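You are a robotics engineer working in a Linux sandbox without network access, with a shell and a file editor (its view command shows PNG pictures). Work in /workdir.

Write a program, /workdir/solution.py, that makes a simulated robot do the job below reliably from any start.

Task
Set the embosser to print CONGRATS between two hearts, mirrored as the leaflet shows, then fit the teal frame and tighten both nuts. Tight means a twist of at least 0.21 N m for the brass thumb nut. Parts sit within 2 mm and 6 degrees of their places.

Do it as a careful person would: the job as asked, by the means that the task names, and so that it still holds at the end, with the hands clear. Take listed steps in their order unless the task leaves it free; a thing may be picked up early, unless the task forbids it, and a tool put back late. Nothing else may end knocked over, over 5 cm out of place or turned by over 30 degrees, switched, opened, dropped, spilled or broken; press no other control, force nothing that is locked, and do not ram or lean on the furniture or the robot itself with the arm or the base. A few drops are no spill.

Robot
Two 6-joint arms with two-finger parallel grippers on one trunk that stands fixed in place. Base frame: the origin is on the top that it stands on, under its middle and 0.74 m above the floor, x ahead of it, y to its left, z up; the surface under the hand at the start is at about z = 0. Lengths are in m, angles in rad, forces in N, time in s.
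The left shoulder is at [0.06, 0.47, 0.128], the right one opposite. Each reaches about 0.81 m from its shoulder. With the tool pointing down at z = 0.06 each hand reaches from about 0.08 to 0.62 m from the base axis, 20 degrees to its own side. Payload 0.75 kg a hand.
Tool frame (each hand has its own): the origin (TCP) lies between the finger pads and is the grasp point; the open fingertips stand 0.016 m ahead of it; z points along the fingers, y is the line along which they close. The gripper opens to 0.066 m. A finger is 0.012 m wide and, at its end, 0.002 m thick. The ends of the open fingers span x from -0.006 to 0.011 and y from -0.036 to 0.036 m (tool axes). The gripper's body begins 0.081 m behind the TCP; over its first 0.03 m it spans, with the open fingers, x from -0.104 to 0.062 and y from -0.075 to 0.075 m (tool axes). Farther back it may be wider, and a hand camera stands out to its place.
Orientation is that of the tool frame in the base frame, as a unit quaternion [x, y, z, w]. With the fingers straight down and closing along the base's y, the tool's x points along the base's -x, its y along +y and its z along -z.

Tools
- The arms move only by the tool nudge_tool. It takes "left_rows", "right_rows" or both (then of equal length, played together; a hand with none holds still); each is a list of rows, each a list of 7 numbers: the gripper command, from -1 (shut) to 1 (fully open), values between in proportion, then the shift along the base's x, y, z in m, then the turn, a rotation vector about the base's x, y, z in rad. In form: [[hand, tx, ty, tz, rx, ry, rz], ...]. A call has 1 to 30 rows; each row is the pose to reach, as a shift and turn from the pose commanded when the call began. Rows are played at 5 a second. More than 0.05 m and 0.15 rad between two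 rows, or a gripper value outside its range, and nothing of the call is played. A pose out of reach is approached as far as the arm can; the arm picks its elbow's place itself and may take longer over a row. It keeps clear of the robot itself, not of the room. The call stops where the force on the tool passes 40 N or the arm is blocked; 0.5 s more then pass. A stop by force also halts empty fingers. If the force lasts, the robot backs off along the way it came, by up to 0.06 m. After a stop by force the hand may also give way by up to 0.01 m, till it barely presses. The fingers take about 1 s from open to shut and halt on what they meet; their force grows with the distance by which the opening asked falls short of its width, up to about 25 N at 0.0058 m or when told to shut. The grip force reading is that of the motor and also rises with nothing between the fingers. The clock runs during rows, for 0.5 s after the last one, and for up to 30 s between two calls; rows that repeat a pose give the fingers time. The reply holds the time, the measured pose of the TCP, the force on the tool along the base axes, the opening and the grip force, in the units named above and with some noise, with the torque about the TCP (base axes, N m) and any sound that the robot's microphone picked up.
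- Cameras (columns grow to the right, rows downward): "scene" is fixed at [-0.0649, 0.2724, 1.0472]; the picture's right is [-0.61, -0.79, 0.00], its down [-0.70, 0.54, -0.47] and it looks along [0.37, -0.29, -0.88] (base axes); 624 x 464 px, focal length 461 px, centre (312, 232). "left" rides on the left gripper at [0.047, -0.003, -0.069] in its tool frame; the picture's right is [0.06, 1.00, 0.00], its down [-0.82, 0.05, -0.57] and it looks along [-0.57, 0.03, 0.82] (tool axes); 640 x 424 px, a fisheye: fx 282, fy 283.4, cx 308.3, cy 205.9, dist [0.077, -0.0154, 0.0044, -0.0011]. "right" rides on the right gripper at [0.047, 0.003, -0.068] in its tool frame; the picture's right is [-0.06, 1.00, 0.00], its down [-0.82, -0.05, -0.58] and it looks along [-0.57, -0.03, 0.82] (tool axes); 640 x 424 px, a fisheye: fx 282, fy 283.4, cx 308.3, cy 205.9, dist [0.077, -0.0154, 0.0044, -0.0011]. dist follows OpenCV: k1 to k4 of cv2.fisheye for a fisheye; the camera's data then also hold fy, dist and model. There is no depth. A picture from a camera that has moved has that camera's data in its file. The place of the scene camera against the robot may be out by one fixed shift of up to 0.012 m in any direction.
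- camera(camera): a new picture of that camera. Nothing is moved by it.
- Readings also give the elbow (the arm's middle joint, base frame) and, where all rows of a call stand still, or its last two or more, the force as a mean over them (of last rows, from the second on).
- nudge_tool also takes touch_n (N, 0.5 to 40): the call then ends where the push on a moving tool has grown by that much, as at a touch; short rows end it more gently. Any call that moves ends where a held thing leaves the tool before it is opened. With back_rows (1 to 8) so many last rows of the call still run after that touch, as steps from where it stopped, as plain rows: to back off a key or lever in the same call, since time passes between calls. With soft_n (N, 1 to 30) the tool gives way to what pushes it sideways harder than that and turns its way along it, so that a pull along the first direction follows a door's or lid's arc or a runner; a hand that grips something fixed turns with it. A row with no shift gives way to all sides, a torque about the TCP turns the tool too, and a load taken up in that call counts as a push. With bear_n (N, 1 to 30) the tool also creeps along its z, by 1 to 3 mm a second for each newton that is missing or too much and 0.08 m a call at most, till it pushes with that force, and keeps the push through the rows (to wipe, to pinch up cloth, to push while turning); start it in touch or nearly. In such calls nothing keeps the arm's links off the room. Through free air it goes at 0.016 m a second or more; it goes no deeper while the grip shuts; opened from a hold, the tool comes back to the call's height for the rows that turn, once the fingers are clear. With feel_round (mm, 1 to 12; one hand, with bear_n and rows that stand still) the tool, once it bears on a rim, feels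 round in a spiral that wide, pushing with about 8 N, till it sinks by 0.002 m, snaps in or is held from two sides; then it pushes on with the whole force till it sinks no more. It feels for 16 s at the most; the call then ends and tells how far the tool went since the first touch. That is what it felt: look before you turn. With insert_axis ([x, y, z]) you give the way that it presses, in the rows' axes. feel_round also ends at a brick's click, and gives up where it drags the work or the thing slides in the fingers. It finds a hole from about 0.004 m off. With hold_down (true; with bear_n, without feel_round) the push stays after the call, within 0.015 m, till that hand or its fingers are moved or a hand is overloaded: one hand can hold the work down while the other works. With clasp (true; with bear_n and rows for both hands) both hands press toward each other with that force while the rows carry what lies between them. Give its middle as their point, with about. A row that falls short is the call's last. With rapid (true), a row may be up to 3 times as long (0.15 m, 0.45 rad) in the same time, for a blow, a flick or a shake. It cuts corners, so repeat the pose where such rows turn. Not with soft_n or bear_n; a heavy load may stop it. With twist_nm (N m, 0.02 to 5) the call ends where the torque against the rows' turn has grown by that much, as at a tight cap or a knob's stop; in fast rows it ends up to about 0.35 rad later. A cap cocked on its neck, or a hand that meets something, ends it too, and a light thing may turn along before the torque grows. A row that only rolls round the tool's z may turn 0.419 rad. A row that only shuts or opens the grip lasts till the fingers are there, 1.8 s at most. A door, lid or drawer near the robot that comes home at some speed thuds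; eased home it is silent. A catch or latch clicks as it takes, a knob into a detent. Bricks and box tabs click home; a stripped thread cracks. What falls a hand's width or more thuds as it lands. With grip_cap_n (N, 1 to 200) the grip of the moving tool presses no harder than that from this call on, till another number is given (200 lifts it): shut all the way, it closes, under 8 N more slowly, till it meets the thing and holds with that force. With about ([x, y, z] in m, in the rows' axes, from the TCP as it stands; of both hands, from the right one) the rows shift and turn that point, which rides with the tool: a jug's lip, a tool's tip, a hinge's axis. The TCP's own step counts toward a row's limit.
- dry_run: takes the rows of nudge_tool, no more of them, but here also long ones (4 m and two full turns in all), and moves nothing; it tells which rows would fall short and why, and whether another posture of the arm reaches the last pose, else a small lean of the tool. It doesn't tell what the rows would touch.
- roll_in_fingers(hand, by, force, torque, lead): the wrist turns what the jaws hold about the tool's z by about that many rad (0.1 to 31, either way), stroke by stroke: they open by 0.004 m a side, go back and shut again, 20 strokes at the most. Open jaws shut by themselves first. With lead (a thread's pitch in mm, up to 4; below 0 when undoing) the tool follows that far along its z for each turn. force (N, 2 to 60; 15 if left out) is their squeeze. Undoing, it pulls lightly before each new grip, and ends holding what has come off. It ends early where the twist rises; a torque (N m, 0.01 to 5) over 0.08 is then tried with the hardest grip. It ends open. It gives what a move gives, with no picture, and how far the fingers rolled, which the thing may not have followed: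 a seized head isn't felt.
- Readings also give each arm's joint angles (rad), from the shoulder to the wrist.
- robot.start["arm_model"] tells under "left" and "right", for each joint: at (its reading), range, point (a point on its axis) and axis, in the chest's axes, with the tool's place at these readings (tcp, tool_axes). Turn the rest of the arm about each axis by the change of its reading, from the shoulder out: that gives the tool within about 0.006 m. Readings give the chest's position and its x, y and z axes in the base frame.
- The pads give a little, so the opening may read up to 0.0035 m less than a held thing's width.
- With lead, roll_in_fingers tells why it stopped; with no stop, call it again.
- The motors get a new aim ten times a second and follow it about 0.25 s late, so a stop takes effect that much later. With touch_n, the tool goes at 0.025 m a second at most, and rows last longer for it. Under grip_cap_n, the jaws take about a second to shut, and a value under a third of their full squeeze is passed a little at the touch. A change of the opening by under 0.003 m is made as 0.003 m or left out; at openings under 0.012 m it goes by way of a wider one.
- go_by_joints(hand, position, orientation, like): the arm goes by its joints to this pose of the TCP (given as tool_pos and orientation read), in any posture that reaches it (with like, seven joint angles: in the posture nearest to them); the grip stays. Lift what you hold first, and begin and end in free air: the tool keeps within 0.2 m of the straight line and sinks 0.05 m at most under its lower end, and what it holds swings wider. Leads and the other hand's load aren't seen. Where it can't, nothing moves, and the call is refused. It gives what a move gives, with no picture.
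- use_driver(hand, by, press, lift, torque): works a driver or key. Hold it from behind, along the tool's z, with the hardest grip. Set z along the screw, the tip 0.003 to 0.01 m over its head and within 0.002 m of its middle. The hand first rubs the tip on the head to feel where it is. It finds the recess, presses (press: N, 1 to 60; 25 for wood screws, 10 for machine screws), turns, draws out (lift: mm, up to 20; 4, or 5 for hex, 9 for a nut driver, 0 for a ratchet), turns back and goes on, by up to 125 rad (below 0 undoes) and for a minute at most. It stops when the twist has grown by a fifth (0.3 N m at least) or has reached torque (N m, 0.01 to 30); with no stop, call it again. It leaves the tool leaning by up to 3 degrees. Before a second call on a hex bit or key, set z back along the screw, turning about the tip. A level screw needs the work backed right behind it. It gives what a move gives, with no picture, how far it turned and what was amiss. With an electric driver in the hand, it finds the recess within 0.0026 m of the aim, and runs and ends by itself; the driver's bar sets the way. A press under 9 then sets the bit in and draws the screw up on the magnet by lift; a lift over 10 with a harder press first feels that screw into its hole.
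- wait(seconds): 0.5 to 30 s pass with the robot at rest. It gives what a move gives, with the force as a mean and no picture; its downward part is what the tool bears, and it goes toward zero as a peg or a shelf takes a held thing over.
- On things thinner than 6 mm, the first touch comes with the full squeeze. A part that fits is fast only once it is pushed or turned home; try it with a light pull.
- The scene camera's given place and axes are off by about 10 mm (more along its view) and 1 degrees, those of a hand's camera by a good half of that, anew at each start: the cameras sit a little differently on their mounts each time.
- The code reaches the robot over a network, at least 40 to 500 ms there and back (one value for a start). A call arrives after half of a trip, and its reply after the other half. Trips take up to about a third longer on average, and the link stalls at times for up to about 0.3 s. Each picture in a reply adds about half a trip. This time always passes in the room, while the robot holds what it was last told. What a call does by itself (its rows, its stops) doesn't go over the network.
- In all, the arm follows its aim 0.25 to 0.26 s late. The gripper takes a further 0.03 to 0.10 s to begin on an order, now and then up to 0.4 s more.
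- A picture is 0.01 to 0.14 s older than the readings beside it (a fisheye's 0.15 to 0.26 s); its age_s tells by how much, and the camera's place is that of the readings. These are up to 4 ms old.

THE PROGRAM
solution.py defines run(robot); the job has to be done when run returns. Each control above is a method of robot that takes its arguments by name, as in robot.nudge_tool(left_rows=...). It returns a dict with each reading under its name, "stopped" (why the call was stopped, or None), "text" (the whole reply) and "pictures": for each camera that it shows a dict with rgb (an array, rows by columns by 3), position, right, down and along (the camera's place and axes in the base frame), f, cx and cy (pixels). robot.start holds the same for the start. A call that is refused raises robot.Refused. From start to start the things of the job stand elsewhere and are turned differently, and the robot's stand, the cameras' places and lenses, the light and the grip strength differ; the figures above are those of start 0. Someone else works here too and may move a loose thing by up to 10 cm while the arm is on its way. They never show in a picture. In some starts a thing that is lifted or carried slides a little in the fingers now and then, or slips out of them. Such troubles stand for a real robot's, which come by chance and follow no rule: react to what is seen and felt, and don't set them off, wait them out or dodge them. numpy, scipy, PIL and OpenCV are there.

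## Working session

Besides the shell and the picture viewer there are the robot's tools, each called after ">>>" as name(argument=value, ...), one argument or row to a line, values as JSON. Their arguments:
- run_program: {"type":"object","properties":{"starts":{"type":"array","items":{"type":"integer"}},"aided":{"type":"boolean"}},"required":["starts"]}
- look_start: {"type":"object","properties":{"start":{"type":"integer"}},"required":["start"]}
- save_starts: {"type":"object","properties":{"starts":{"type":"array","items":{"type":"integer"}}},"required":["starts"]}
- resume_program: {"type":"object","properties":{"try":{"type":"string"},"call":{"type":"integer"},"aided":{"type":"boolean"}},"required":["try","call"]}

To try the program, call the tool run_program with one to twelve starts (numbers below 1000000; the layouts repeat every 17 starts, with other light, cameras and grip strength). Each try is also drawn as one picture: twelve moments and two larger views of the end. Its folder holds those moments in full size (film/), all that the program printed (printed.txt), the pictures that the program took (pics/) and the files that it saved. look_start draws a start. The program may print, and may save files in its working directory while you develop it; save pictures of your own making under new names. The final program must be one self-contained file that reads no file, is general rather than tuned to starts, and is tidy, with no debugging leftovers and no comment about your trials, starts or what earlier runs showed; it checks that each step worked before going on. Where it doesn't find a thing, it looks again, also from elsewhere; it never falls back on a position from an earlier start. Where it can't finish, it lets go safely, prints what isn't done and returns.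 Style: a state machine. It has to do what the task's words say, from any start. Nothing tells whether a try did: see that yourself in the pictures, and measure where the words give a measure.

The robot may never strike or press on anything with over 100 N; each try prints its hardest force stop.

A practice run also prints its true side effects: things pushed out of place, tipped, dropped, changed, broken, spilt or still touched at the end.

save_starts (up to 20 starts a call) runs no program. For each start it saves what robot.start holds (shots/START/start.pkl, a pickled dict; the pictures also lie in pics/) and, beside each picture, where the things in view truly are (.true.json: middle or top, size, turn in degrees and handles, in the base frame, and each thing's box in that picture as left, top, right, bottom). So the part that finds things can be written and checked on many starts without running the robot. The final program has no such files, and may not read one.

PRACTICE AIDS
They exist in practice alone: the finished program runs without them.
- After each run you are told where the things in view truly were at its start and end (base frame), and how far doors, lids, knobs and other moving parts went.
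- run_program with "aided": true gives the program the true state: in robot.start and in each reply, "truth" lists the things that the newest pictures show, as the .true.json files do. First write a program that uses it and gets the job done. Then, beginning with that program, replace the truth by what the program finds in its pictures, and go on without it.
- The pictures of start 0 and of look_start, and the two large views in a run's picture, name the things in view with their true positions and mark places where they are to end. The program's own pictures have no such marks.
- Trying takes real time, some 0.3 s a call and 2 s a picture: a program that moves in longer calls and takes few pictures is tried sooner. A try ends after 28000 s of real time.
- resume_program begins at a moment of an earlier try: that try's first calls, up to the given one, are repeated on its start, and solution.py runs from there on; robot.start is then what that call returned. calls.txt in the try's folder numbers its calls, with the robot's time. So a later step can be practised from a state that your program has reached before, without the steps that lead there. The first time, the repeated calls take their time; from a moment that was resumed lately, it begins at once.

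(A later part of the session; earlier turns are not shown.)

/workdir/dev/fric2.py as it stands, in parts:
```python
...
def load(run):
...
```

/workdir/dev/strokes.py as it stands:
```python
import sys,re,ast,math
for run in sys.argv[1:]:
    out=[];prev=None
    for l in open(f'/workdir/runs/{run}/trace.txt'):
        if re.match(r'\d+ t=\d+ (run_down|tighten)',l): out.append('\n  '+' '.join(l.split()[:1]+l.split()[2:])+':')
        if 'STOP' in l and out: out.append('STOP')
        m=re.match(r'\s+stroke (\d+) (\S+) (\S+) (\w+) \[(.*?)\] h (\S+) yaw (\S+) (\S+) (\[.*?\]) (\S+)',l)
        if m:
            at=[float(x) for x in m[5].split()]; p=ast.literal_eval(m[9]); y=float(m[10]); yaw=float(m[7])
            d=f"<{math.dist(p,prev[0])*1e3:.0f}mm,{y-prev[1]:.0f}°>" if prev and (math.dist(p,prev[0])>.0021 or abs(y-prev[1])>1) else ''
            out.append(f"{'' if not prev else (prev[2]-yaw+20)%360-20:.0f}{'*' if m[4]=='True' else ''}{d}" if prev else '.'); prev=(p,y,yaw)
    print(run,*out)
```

```bash
cd /workdir; sed -n 340,520p runs/023_start3/trace.txt | cut -c1-200
```

```text
385 t=788 choose the right nut right
385 t=788 search the right nut right
   pic 388 right  parts EPn[n]
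388 t=798 choose the right nut right
   grip right [ 617.1 -376.6   -0. ] direct True cost 0.2 open 0.046 q [0.14, 0.88, 0.87, 0.07, 1.42, 1.26] cpu 3.5
388 t=798 approach the right nut right
   pic 391 right  parts EPn[n]
391 t=810 grasp the right nut right
   opening 0.0262
397 t=821 choose the right nut right
397 t=821 carry the right nut right
   pic 400 right rail:120/133 frame:111/118 ♥:19/23! C:64/66 nut:52/59 parts [E]Pn held [-0.7  1.   2.9 -2.8 -4.2 -0. ]
400 t=832 seat the right nut right
   pic 402 right rail:100/123 frame:101/109 ♥:56/62 C:60/64 nut:52/59 parts [E]Pn held [-0.6  1.   2.8 -2.2 -5.3 -0. ]
   turn 403 [ 3.2 -3.4 -1.5] got [-0.7 -0.1  0.7  1.5 -6.6 -0. ] at [-1.  -0.4 13.6 -4.1  1.3 -1.4]
   turn 404 [ 3.1  2.2 -1.4] got [ 0.6  0.4  0.1  2.2 -5.3 -0.3] at [-1.  -1.7 13.5 -9.2  2.1 -1.6]
   turn 405 [-0.2  7.4  0.1] got [-0.3 -0.6  0.4  1.5 13.9  0.3] at [ 0.8  1.  13.6  1.8 -6.2 -2.9]
   turn 406 [-1.1 -7.1  0.5] got [-0.5  0.1 -0.2  2.2 -7.3 -0.8] at [ 0.1 -0.6 13.6 -5.5 -4.  -3.7]
   turn 407 [14.7] got [-0.6 19.3  0.   2.2 -2.8 -1.5] at [  0.9   0.2   5.9   7.6 -14.2  -3.9]
   pic 408 right rail:100/123 frame:101/108 ♥:58/63 C:60/63 nut:52/59 parts [E]Pn held [-0.6  1.   2.7 -1.2 -7.3 -0. ]
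408 t=844 release the right nut right
   turn 409 [0.7] got [ 0.1 -0.2 -0.  -0.1  2.7  0.1] at [  0.5   0.4   6.4   7.8 -10.9  -1.7]
411 t=850 verify the right nut right
   pic 412 right rail:131/147 frame:110/116 ♥:59/63 C:63/66 nut:61/64 parts [E]Pn
   done True [ 0.1  0.2  6.2 -1.2  0.5 -0. ]
412 t=850 choose the right nut right
412 t=850 run_down the right nut right
   pic 415 right rail:126/144 frame:112/119 O:65/71 ♥:59/63 C:62/65 nut:58/67 parts [E]Pn
   pic 420 right rail:105/134 frame:109/118 ♥:56/62 C:61/63 nut:64/70 parts [E]Pn
   stroke 420 3.0 0.1 False [-0.3  0.2 19.5] h 6.10 yaw 146.0 0.045 [0.4, -0.125] -90.0
   pic 425 right rail:107/134 frame:110/119 ♥:56/62 C:62/63 nut:63/69 parts [E]Pn
   stroke 425 3.0 0.1 False [-0.4 -0.7 21.1] h 5.44 yaw 335.0 0.044 [0.401, -0.125] -90.0
   pic 430 right rail:107/133 frame:111/117 ♥:54/62 C:60/62 nut:65/71 parts [E]Pn
   stroke 430 3.0 0.1 False [-1.   1.1 20.6] h 4.95 yaw 173.0 0.044 [0.401, -0.125] -90.0
   pic 435 right rail:102/134 frame:116/122 ♥:56/62 C:60/63 nut:65/71 parts [E]Pn
   stroke 435 3.0 0.1 False [ 0.5 -0.3 21.2] h 4.45 yaw 1.0 0.043 [0.401, -0.125] -90.0
   pic 440 right rail:102/135 frame:105/117 ♥:56/62 C:60/63 nut:64/70 parts [E]Pn
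   stroke 440 3.0 0.1 False [ 0.2  1.5 20. ] h 4.07 yaw 195.0 0.043 [0.401, -0.125] -90.0
   pic 444 right rail:101/133 frame:105/114 ♥:53/62 C:58/63 nut:61/69 parts [E]Pn
   stroke 444 3.0 0.1 False [-0.5 -0.  19. ] h 3.59 yaw 23.0 0.042 [0.401, -0.125] -90.0
   pic 449 right rail:109/134 frame:109/117 ♥:53/62 C:60/64 nut:62/69 parts [E]Pn
   stroke 449 3.0 0.1 False [ 0.1  0.3 19. ] h 3.04 yaw 211.0 0.042 [0.401, -0.125] -90.0
   pic 454 right rail:107/132 frame:103/112 ♥:56/62 C:62/64 nut:63/69 parts [E]Pn
   stroke 454 3.0 0.1 False [-0.2  0.5 21.6] h 2.61 yaw 49.0 0.042 [0.401, -0.125] -89.0
   pic 459 right rail:97/133 frame:100/110 ♥:54/63 C:58/64 nut:62/68 parts [E]Pn
   stroke 459 3.0 0.1 False [ 0.4  0.5 21. ] h 2.18 yaw 237.0 0.041 [0.401, -0.125] -89.0
   pic 467 right rail:103/130 frame:98/106 ♥:58/63 C:61/64 nut:64/69 parts [E]Pn
   stroke 467 3.0 0.1 False [-0.5 -0.2 18.6] h 1.78 yaw 77.0 0.041 [0.401, -0.125] -89.0
   pic 472 right rail:104/130 frame:96/106 ♥:57/63 C:63/65 nut:62/69 parts [E]Pn
   stroke 472 3.0 0.1 False [-0.4 -0.8 20.1] h 1.42 yaw 267.0 0.04 [0.401, -0.125] -89.0
   pic 476 right rail:101/129 frame:96/105 ♥:56/63 C:66/66 nut:65/70 parts [E]Pn
   stroke 476 3.0 0.1 False [ 0.7 -0.5 19.8] h 0.91 yaw 106.0 0.04 [0.402, -0.125] -89.0
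   pic 481 right rail:97/130 frame:92/102 ♥:56/63 C:65/66 nut:64/70 parts [E]Pn
   stroke 481 2.2 0.1 False [ 0.2  0.3 19.3] h 0.55 yaw 340.0 0.039 [0.401, -0.125] -89.0
   pic 486 right rail:100/129 frame:98/107 ♥:55/63 C:62/64 nut:61/69 parts [E]Pn
   stroke 486 2.2 0.1 True [-1.   0.8 20.4] h 0.39 yaw 280.0 0.039 [0.401, -0.125] -90.0
486 t=1009 tighten the right nut right
   pic 492 right rail:94/130 frame:102/107 O:69/73 ♥:52/62 C:64/66 nut:61/68 parts [E]Pn
   stroke 492 0.6 0.4 False [ 1.7 -0.2 19.4] h 0.44 yaw 276.0 0.039 [0.401, -0.125] -90.0
   pic 497 right rail:90/129 frame:88/100 ♥:52/61 C:64/66 nut:62/70 parts [E]Pn
   stroke 497 0.6 0.4 False [ 1.7 -0.9 19.6] h 0.41 yaw 275.0 0.039 [0.4, -0.125] -90.0
   pic 503 right rail:96/125 frame:96/106 ♥:54/62 C:63/65 nut:60/65 parts [E]Pn
   stroke 503 0.6 0.4 False [ 2.  -0.6 20.3] h 0.41 yaw 274.0 0.039 [0.4, -0.125] -90.0
   pic 508 right rail:92/126 frame:87/96 ♥:57/68 C:64/67 nut:63/69 parts [E]Pn
   stroke 508 0.6 0.4 False [ 1.2  0.7 19.3] h 0.32 yaw 272.0 0.039 [0.4, -0.125] -90.0
   pic 513 right rail:85/94 frame:81/91 ♥:64/68 C:65/67 nut:61/69 parts [E]Pn
   stroke 513 0.6 0.4 False [ 1.  -0.5 19.5] h 0.32 yaw 270.0 0.039 [0.402, -0.123] -89.0
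   pic 518 right rail:80/119 frame:87/95 O:71/75 ♥:56/63 C:62/66 nut:58/67 parts [E]Pn
   stroke 518 0.6 0.4 False [ 1.  -0.8 19.3] h 0.31 yaw 269.0 0.039 [0.402, -0.123] -89.0
   pic 523 right rail:74/80 frame:74/84 ♥:59/66 C:64/67 nut:64/70 parts [E]Pn
   stroke 523 0.6 0.4 False [ 1.1  0.4 20.3] h 0.23 yaw 268.0 0.039 [0.403, -0.123] -89.0
   pic 528 right rail:57/102 frame:76/84 O:70/76 ♥:62/68 C:65/67 nut:60/69 parts [E]Pn
   stroke 528 0.6 0.28 False [ 2.1 -0.  19.8] h 0.18 yaw 268.0 0.039 [0.403, -0.123] -89.0
   pic 533 right rail:63/71 frame:68/79 ♥:61/67 C:65/67 nut:62/70 parts [E]Pn
   stroke 533 0.6 0.28 True [ 1.5 -0.  20.7] h 0.08 yaw 267.0 0.039 [0.403, -0.123] -89.0
534 t=1133 choose the right nut right
   grip left [501.3  40.5   0. ] direct False cost 14.3 open 0.046 q [0.77, 0.92, 0.8, 0.0, 1.21, 0.12] cpu 2.2
534 t=1133 approach the left nut right
   pic 538 left rail:28/28! frame:22/22! ♥:24/32 parts EP[n]
538 t=1148 grasp the left nut left
   opening 0.0266
541 t=1156 choose the left nut left
541 t=1156 relay the left nut left
   pic 543 left rail:8/9! frame:29/32! nut:58/64 parts EP held [-2.8  2.3 -0.6 15.1 12.4  0. ]
547 t=1170 choose the left nut left
   grip left [319.8  11.7   0. ] direct True cost 0.3 open 0.046 q [1.05, 0.71, 1.18, 0.02, 1.25, 0.04] cpu 2.9
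547 t=1170 approach the left nut left
   pic 550 left rail:56/58 frame:99/108 ♥:17/21! parts EP[n]
550 t=1177 grasp the left nut left
   opening 0.0262
554 t=1186 choose the left nut left
554 t=1186 carry the left nut left
   pic 556 left rail:121/124 frame:95/106 ♥:12/15! S:69/72 T:63/66 nut:45/56 parts EP held [-0.1  0.3 -0.3  1.3  0.8  0. ]
556 t=1189 seat the left nut left
   pic 558 left rail:113/116 frame:88/104 ♥:51/59 S:65/69 T:63/64 nut:47/57 parts EP held [-0.1  0.2 -0.4  1.  -0.2  0. ]
   turn 559 [  0.4 -14.    0.1] got [  0.1  -0.4   7.6   1.6 -25.3  -0.1] at [  0.8  -0.7  12.2  -9.3 -12.8   1.5]
   turn 560 [-1.6  4.4  0.1] got [-1.2 -0.1  6.   0.4 -0.6  0.7] at [-0.2  0.3 10.5 -7.4 -7.9  3.3]
   turn 561 [4.9] got [-0.   0.6  5.6 -1.  -7.  -0. ] at [-0.   0.5  8.5 -6.9 -9.1  3.1]
   pic 562 left rail:105/117 frame:82/101 ♥:49/59 S:64/70 T:64/66 nut:50/57 parts EP held [-0.   0.2 -0.5  2.6 -2.1  0. ]
562 t=1198 release the left nut left
   turn 563 [4.4] got [ 0.6  3.1 -0.5  0.3 -0.6  0.2] at [-0.1  0.   6.9 -7.6 -5.3  1.7]
565 t=1204 verify the left nut left
   pic 566 left rail:135/139 frame:96/106 ♥:56/61 S:67/73 T:65/66 nut:56/60 parts EP
   done True [ 0.4  0.3  6.2 -0.5  0.4 -0. ]
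566 t=1204 choose the left nut left
566 t=1204 run_down the left nut left
   pic 569 left rail:20/20! frame:23/38! ♥:34/36 S:16/16! nut:56/67 parts EP
   pic 574 left rail:16/16! frame:22/28! ♥:28/30 S:10/10! nut:56/67 parts EP
   stroke 574 3.0 0.1 False [-0.4  0.2 21.4] h 5.84 yaw 35.0 0.045 [0.402, -0.122] -89.0
   pic 580 left rail:18/18! frame:20/29! ♥:30/32 S:13/13! nut:60/68 parts EP
   stroke 580 3.0 0.1 False [ 0.   0.8 19.4] h 5.34 yaw 224.0 0.044 [0.401, -0.122] -89.0
   pic 585 left rail:16/16! frame:23/30! ♥:32/35 S:20/21 nut:60/69 parts EP
   stroke 585 3.0 0.1 False [ 1.4  0.2 21.5] h 5.00 yaw 62.0 0.044 [0.401, -0.122] -89.0
   pic 591 left rail:20/20! frame:30/35 ♥:16/34! S:13/21! nut:35/63! parts EP
   stroke 591 3.0 0.1 False [ 0.5  0.1 19.9] h 5.04 yaw 249.0 0.043 [0.399, -0.121] -88.0
   STOP stopped in row 11 (left hand): the held thing left the tool; the commanded pose is now the measured 
593 t=1263 recover the left nut left
   pic 596 left rail:27/43! frame:40/66 ♥:35/66! A:44/70 S:41/77! T:37/65! nut:10/55! parts EP
596 t=1267 choose the left nut left
596 t=1267 run_down the left nut left
   pic 599 left rail:74/79 frame:36/37 ♥:60/63 A:18/21! S:55/58 T:43/43 nut:44/50 parts EP
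   STOP the nut is not between the fingers
604 t=1291 recover the left nut left
   pic 607 left rail:39/39 frame:30/32 ♥:71/72 S:49/53 nut:39/51 parts EP
607 t=1295 choose the left nut left
607 t=1295 run_down the left nut left
   pic 611 left rail:18/18! frame:34/41 ♥:39/44 S:34/36 T:28/28 nut:55/67 parts EP
   pic 619 left rail:18/18! frame:32/39 ♥:40/48 S:43/44 T:31/32 nut:59/67 parts EP
   stroke 619 3.0 0.1 False [-0.7 -0.8 17.6] h 3.10 yaw 269.0 0.042 [0.391, -0.116] -85.0
   pic 627 left rail:18/18! frame:41/46 ♥:25/61! S:28/55! T:25/42! nut:35/67! parts EP
   stroke 627 3.0 0.1 False [-1.2 -0.1 15.7] h 3.17 yaw 97.0 0.042 [0.391, -0.116] -85.0
   pic 635 left rail:15/16! frame:36/43 ♥:20/48! S:12/44! T:22/33 nut:17/69! parts EP
   stroke 635 3.0 0.1 False [-0.4 -0.1 18. ] h 3.24 yaw 299.0 0.042 [0.39, -0.115] -84.0
   pic 643 left rail:18/18! frame:43/48 ♥:17/48! S:26/44! T:20/36! nut:28/68! parts EP
   stroke 643 3.0 0.1 False [-0.8 -0.3 15.6] h 3.24 yaw 127.0 0.041 [0.389, -0.115] -84.0
   pic 651 left rail:28/54! frame:54/58 ♥:17/45! S:25/41! T:25/35 nut:35/61! parts EP
   stroke 651 3.0 0.1 False [-1.3 -0.2 16.9] h 3.30 yaw 344.0 0.041 [0.386, -0.11] -83.0
   pic 659 left rail:17/17! frame:50/57 ♥:17/55! S:33/56! T:31/45 nut:27/68! parts EP
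   stroke 659 3.0 0.1 False [-0.  -0.2 18.7] h 3.30 yaw 176.0 0.04 [0.386, -0.11] -83.0
   pic 666 left rail:18/19! frame:56/62 ♥:23/53! S:31/56! T:30/45 nut:38/66! parts EP
   stroke 666 3.0 0.1 False [-0.7  0.6 18.9] h 3.30 yaw 12.0 0.04 [0.384, -0.107] -82.0
   pic 674 left rail:16/16! frame:51/59 ♥:32/66! S:36/64! T:31/53! nut:34/67! parts EP
   stroke 674 3.0 0.1 False [-1.  -1.2 18.6] h 3.29 yaw 204.0 0.039 [0.384, -0.107] -82.0
   STOP stopped in row 9 (left hand): the held thing left the tool; the commanded pose is now the measured o
679 t=1437 recover the left nut left
   pic 682 left rail:45/46 frame:19/24! ♥:4/7! nut:54/67 parts EP
682 t=1441 choose the left nut left
682 t=1441 run_down the left nut left
   pic 685 left rail:31/57! frame:56/61 ♥:38/66! S:36/64! T:29/50! nut:46/66 parts EP
   STOP stopped in row 11 (left hand): the held thing left the tool; the commanded pose is now the measured 
687 t=1457 recover the left nut left
   pic 690 left rail:22/42! frame:11/43! ♥:25/69! A:23/70! S:22/80! R:32/75! T:27/65! nut:18/63! parts EP
690 t=1461 choose the left nut left
690 t=1461 finish the left nut left
```

```bash
cd /workdir; python3 dev/strokes.py 023_start{1,3,5,6,7,8,9,10,11,12}
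```

```text
023_start1 
  300 run_down the right nut right: . 170 170 173 170 168 172 171 169 172 171 169 122* 
  362 tighten the right nut right: 18 1* 1* 1* 2 2 0 1* 
  425 run_down the left nut left: 131 172 160 171 167 173 171 170 172 172 162 126 127 68* 
  493 tighten the left nut left: 16* 2 0* 0* 1* 0* 2 0*
023_start3 
  412 run_down the right nut right: . 171 162 172 166 172 172 162 172 160 170 161 126 60* 
  486 tighten the right nut right: 4 1 1 2 2<3mm,1°> 1 1 0 1* 
  566 run_down the left nut left: 232 171 162 173<2mm,1°> STOP 
  596 run_down the left nut left: STOP 
  607 run_down the left nut left: -20<9mm,3°> 172 158 172 143<6mm,1°> 168 164<4mm,1°> 168 STOP 
  682 run_down the left nut left: STOP
023_start5 
  327 run_down the right nut right: . 170 168 171 171 167 172 173 168 172 171 125 125 46* 
  398 tighten the right nut right: 18 2 1 2 1 1 0* 1* 
  481 run_down the left nut right: 338 172 166 173 171 162 169 162<4mm,1°> STOP 
  531 run_down the left nut right: 147 172 170 171 125 49* 
  567 tighten the left nut right: 15 1* 2 0* 2 1 1 0*
023_start6 
  324 run_down the right nut right: . 164 171 171 170 172 171 168 172 170 169 172 125 13* 
  388 tighten the right nut right: 10 1 1 2 1 1 0 1* 
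  467 run_down the left nut right: 71 168 170 171 160 171 159 172 159 169 161 126 126 88* 
  558 tighten the left nut right: 16 3 0 1 1 1 1 1*
023_start7 
  331 run_down the right nut right: . 169 168 172 171 169 164<4mm,-1°> 167 161<7mm,0°> 175<5mm,0°> 172 164<6mm,-1°> 125 19* 
  401 tighten the right nut right: 14 1 STOP 
  416 run_down the right nut right: 
  420 run_down the right nut right: 
  424 run_down the right nut right: 1*<7mm,3°> 
  432 tighten the right nut right: 1 0 3 1 1 1 0 1 1 1 -1 1* 
  531 run_down the left nut right: 107 170 164<2mm,1°> 171 168 171 171 164 171 161 125 128 123 108* 
  599 tighten the left nut right: 9 5 1 1 1 1 0 1 0*
023_start8 
  316 run_down the right nut right: . 172 171 169 171 171 167 172 170 165<3mm,0°> 171 169<6mm,0°> 127 17* 
  389 tighten the right nut right: 9 4 1* 1* 0* 1* 0 1* 
  470 run_down the left nut left: 0 159 170 163 170 161 172 160 175 157 171 122 122 97*<3mm,1°> 
  540 tighten the left nut left: 14 4<3mm,-1°> 2 1* 0* 2 0* 1*
023_start9 
  453 run_down the right nut right: . 170 172 172 170 171 173 171 166<3mm,-1°> 172 170 172 125* 
  522 tighten the right nut right: 16 2 1 2 1 1* 1 1* 
  595 run_down the left nut right: 184 171 159 173 170 169 173 162 171<2mm,0°> 171 168 171 126 28* 
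  665 tighten the left nut right: 13* 2 1* 1 1* 1 1 0*
023_start10 
  311 run_down the right nut right: . 172 169 171 172 170 170 171 169 170 174 125 127 48* 
  382 tighten the right nut right: 15 5 2 1 1 1 1 0* 
  455 run_down the left nut left: 235 174 159 171 162 173 159 STOP 
  502 run_down the left nut left: 209<9mm,2°> 173 157 126 126 128 81* 
  540 tighten the left nut left: 13 2<3mm,-1°> 2 1 1<4mm,-2°> 1 2<2mm,0°> 0*
023_start11 
  343 run_down the right nut right: . 167 172 171 170 172 171 167 171 170 171 126 126 44* 
  409 tighten the right nut right: 13 1 2 1 1 2 0 1 1 0 1* 
  510 run_down the left nut left: 325 172 171 171 172 170 170 173 171 124 125 125 126 127 17* 
  591 tighten the left nut left: 8 1 1 1 2 1 1 0 1*
023_start12 
  303 run_down the right nut right: . 171 167 171 171 170 172 172 167 171 172 126 125 45* 
  374 tighten the right nut right: 18 3 1* 1 2 1* 1 0* 
  436 run_down the left nut left: 156 171 168 172 171 171 172 171 170 170 173 125 127 49* 
  507 tighten the left nut left: 14 4* 1* 1* 0* 1* 1* 0*
```

```bash
cd /workdir; ls shots | head -30; python3 - <<'E'
import json,glob
f=sorted(glob.glob('shots/1/pics/*scene*.true.json'))[0]
d=json.load(open(f))
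for t in (d if isinstance(d,list) else d.get('things',d)): print(t)
E
python3 dev/rp.py 023_start7 3 "(130,60,520,330)" 2 363 -363 373 -373
```

```text
0
1
10
11
12
13
14
15
16
2
3
4
5
6
7
8
9
{'name': 'embosser rail', 'centre': [0.301, -0.098, 0.021], 'size': [0.324, 0.056, 0.042], 'yaw': -95.0, 'tilt': 0, 'foot_top_z': [0.0, 0.042], 'box': [194, 209, 351, 292]}
{'name': 'heart tile', 'centre': [0.181, 0.106, 0.013], 'size': [0.018, 0.027, 0.026], 'yaw': 96.0, 'tilt': 0, 'foot_top_z': [0.0, 0.026], 'box': [197, 340, 213, 357]}
{'name': 'letter c tile', 'centre': [0.134, -0.292, 0.013], 'size': [0.018, 0.027, 0.026], 'yaw': 25.0, 'tilt': 0, 'foot_top_z': [0.0, 0.026], 'box': [389, 269, 404, 286]}
{'name': 'letter o tile', 'centre': [0.195, -0.187, 0.013], 'size': [0.018, 0.027, 0.026], 'yaw': -36.0, 'tilt': 0, 'foot_top_z': [0.0, 0.026], 'box': [329, 268, 343, 281]}
{'name': 'letter n tile', 'centre': [0.202, -0.02, 0.013], 'size': [0.018, 0.027, 0.026], 'yaw': -112.0, 'tilt': 0, 'foot_top_z': [0.0, 0.026], 'box': [254, 302, 265, 317]}
{'name': 'letter g tile', 'centre': [0.16, 0.061, 0.013], 'size': [0.018, 0.027, 0.026], 'yaw': -6.0, 'tilt': 0, 'foot_top_z': [0.0, 0.026], 'box': [223, 340, 239, 355]}
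{'name': 'letter r tile', 'centre': [0.431, -0.469, 0.013], 'size': [0.018, 0.027, 0.026], 'yaw': 11.0, 'tilt': 0, 'foot_top_z': [0.0, 0.026], 'box': [389, 126, 396, 139]}
{'name': 'letter a tile', 'centre': [0.161, -0.139, 0.013], 'size': [0.018, 0.027, 0.026], 'yaw': -134.0, 'tilt': 0, 'foot_top_z': [0.0, 0.026], 'box': [317, 292, 329, 308]}
{'name': 'letter t tile', 'centre': [0.377, -0.477, 0.013], 'size': [0.018, 0.027, 0.026], 'yaw': 66.0, 'tilt': 0, 'foot_top_z': [0.0, 0.026], 'box': [407, 141, 418, 155]}
{'name': 'letter s tile', 'centre': [0.174, -0.093, 0.013], 'size': [0.018, 0.027, 0.026], 'yaw': -167.0, 'tilt': 0, 'foot_top_z': [0.0, 0.026], 'box': [291, 297, 307, 313]}
{'name': 'heart tile', 'centre': [0.27, 0.139, 0.013], 'size': [0.018, 0.027, 0.026], 'yaw': 31.0, 'tilt': 0, 'foot_top_z': [0.0, 0.026], 'box': [164, 307, 181, 324]}
{'name': 'clamp frame', 'centre': [0.387, -0.123, 0.005], 'size': [0.32, 0.044, 0.01], 'yaw': -88.0, 'tilt': 0, 'foot_top_z': [0.0, 0.01], 'box': [195, 171, 337, 256]}
{'name': 'brass thumb nut', 'centre': [0.398, 0.092, 0.009], 'size': [0.028, 0.028, 0.018], 'yaw': 82.0, 'tilt': 0, 'foot_top_z': [0.0, 0.018]}
{'name': 'brass thumb nut', 'centre': [0.404, -0.379, 0.009], 'size': [0.028, 0.028, 0.018], 'yaw': -153.0, 'tilt': 0, 'foot_top_z': [0.0, 0.018], 'box': [362, 149, 374, 162]}
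{'name': 'spacer sleeve', 'centre': [0.379, 0.234, 0.066], 'size': [0.018, 0.018, 0.08], 'yaw': -90.0, 'tilt': 0, 'foot_top_z': [0.026, 0.106], 'box': [84, 270, 96, 282]}
{'name': 'letter p tile', 'centre': [0.343, -0.35, 0.013], 'size': [0.018, 0.027, 0.026], 'yaw': -97.0, 'tilt': 0, 'foot_top_z': [0.0, 0.026], 'box': [364, 176, 376, 192]}
```

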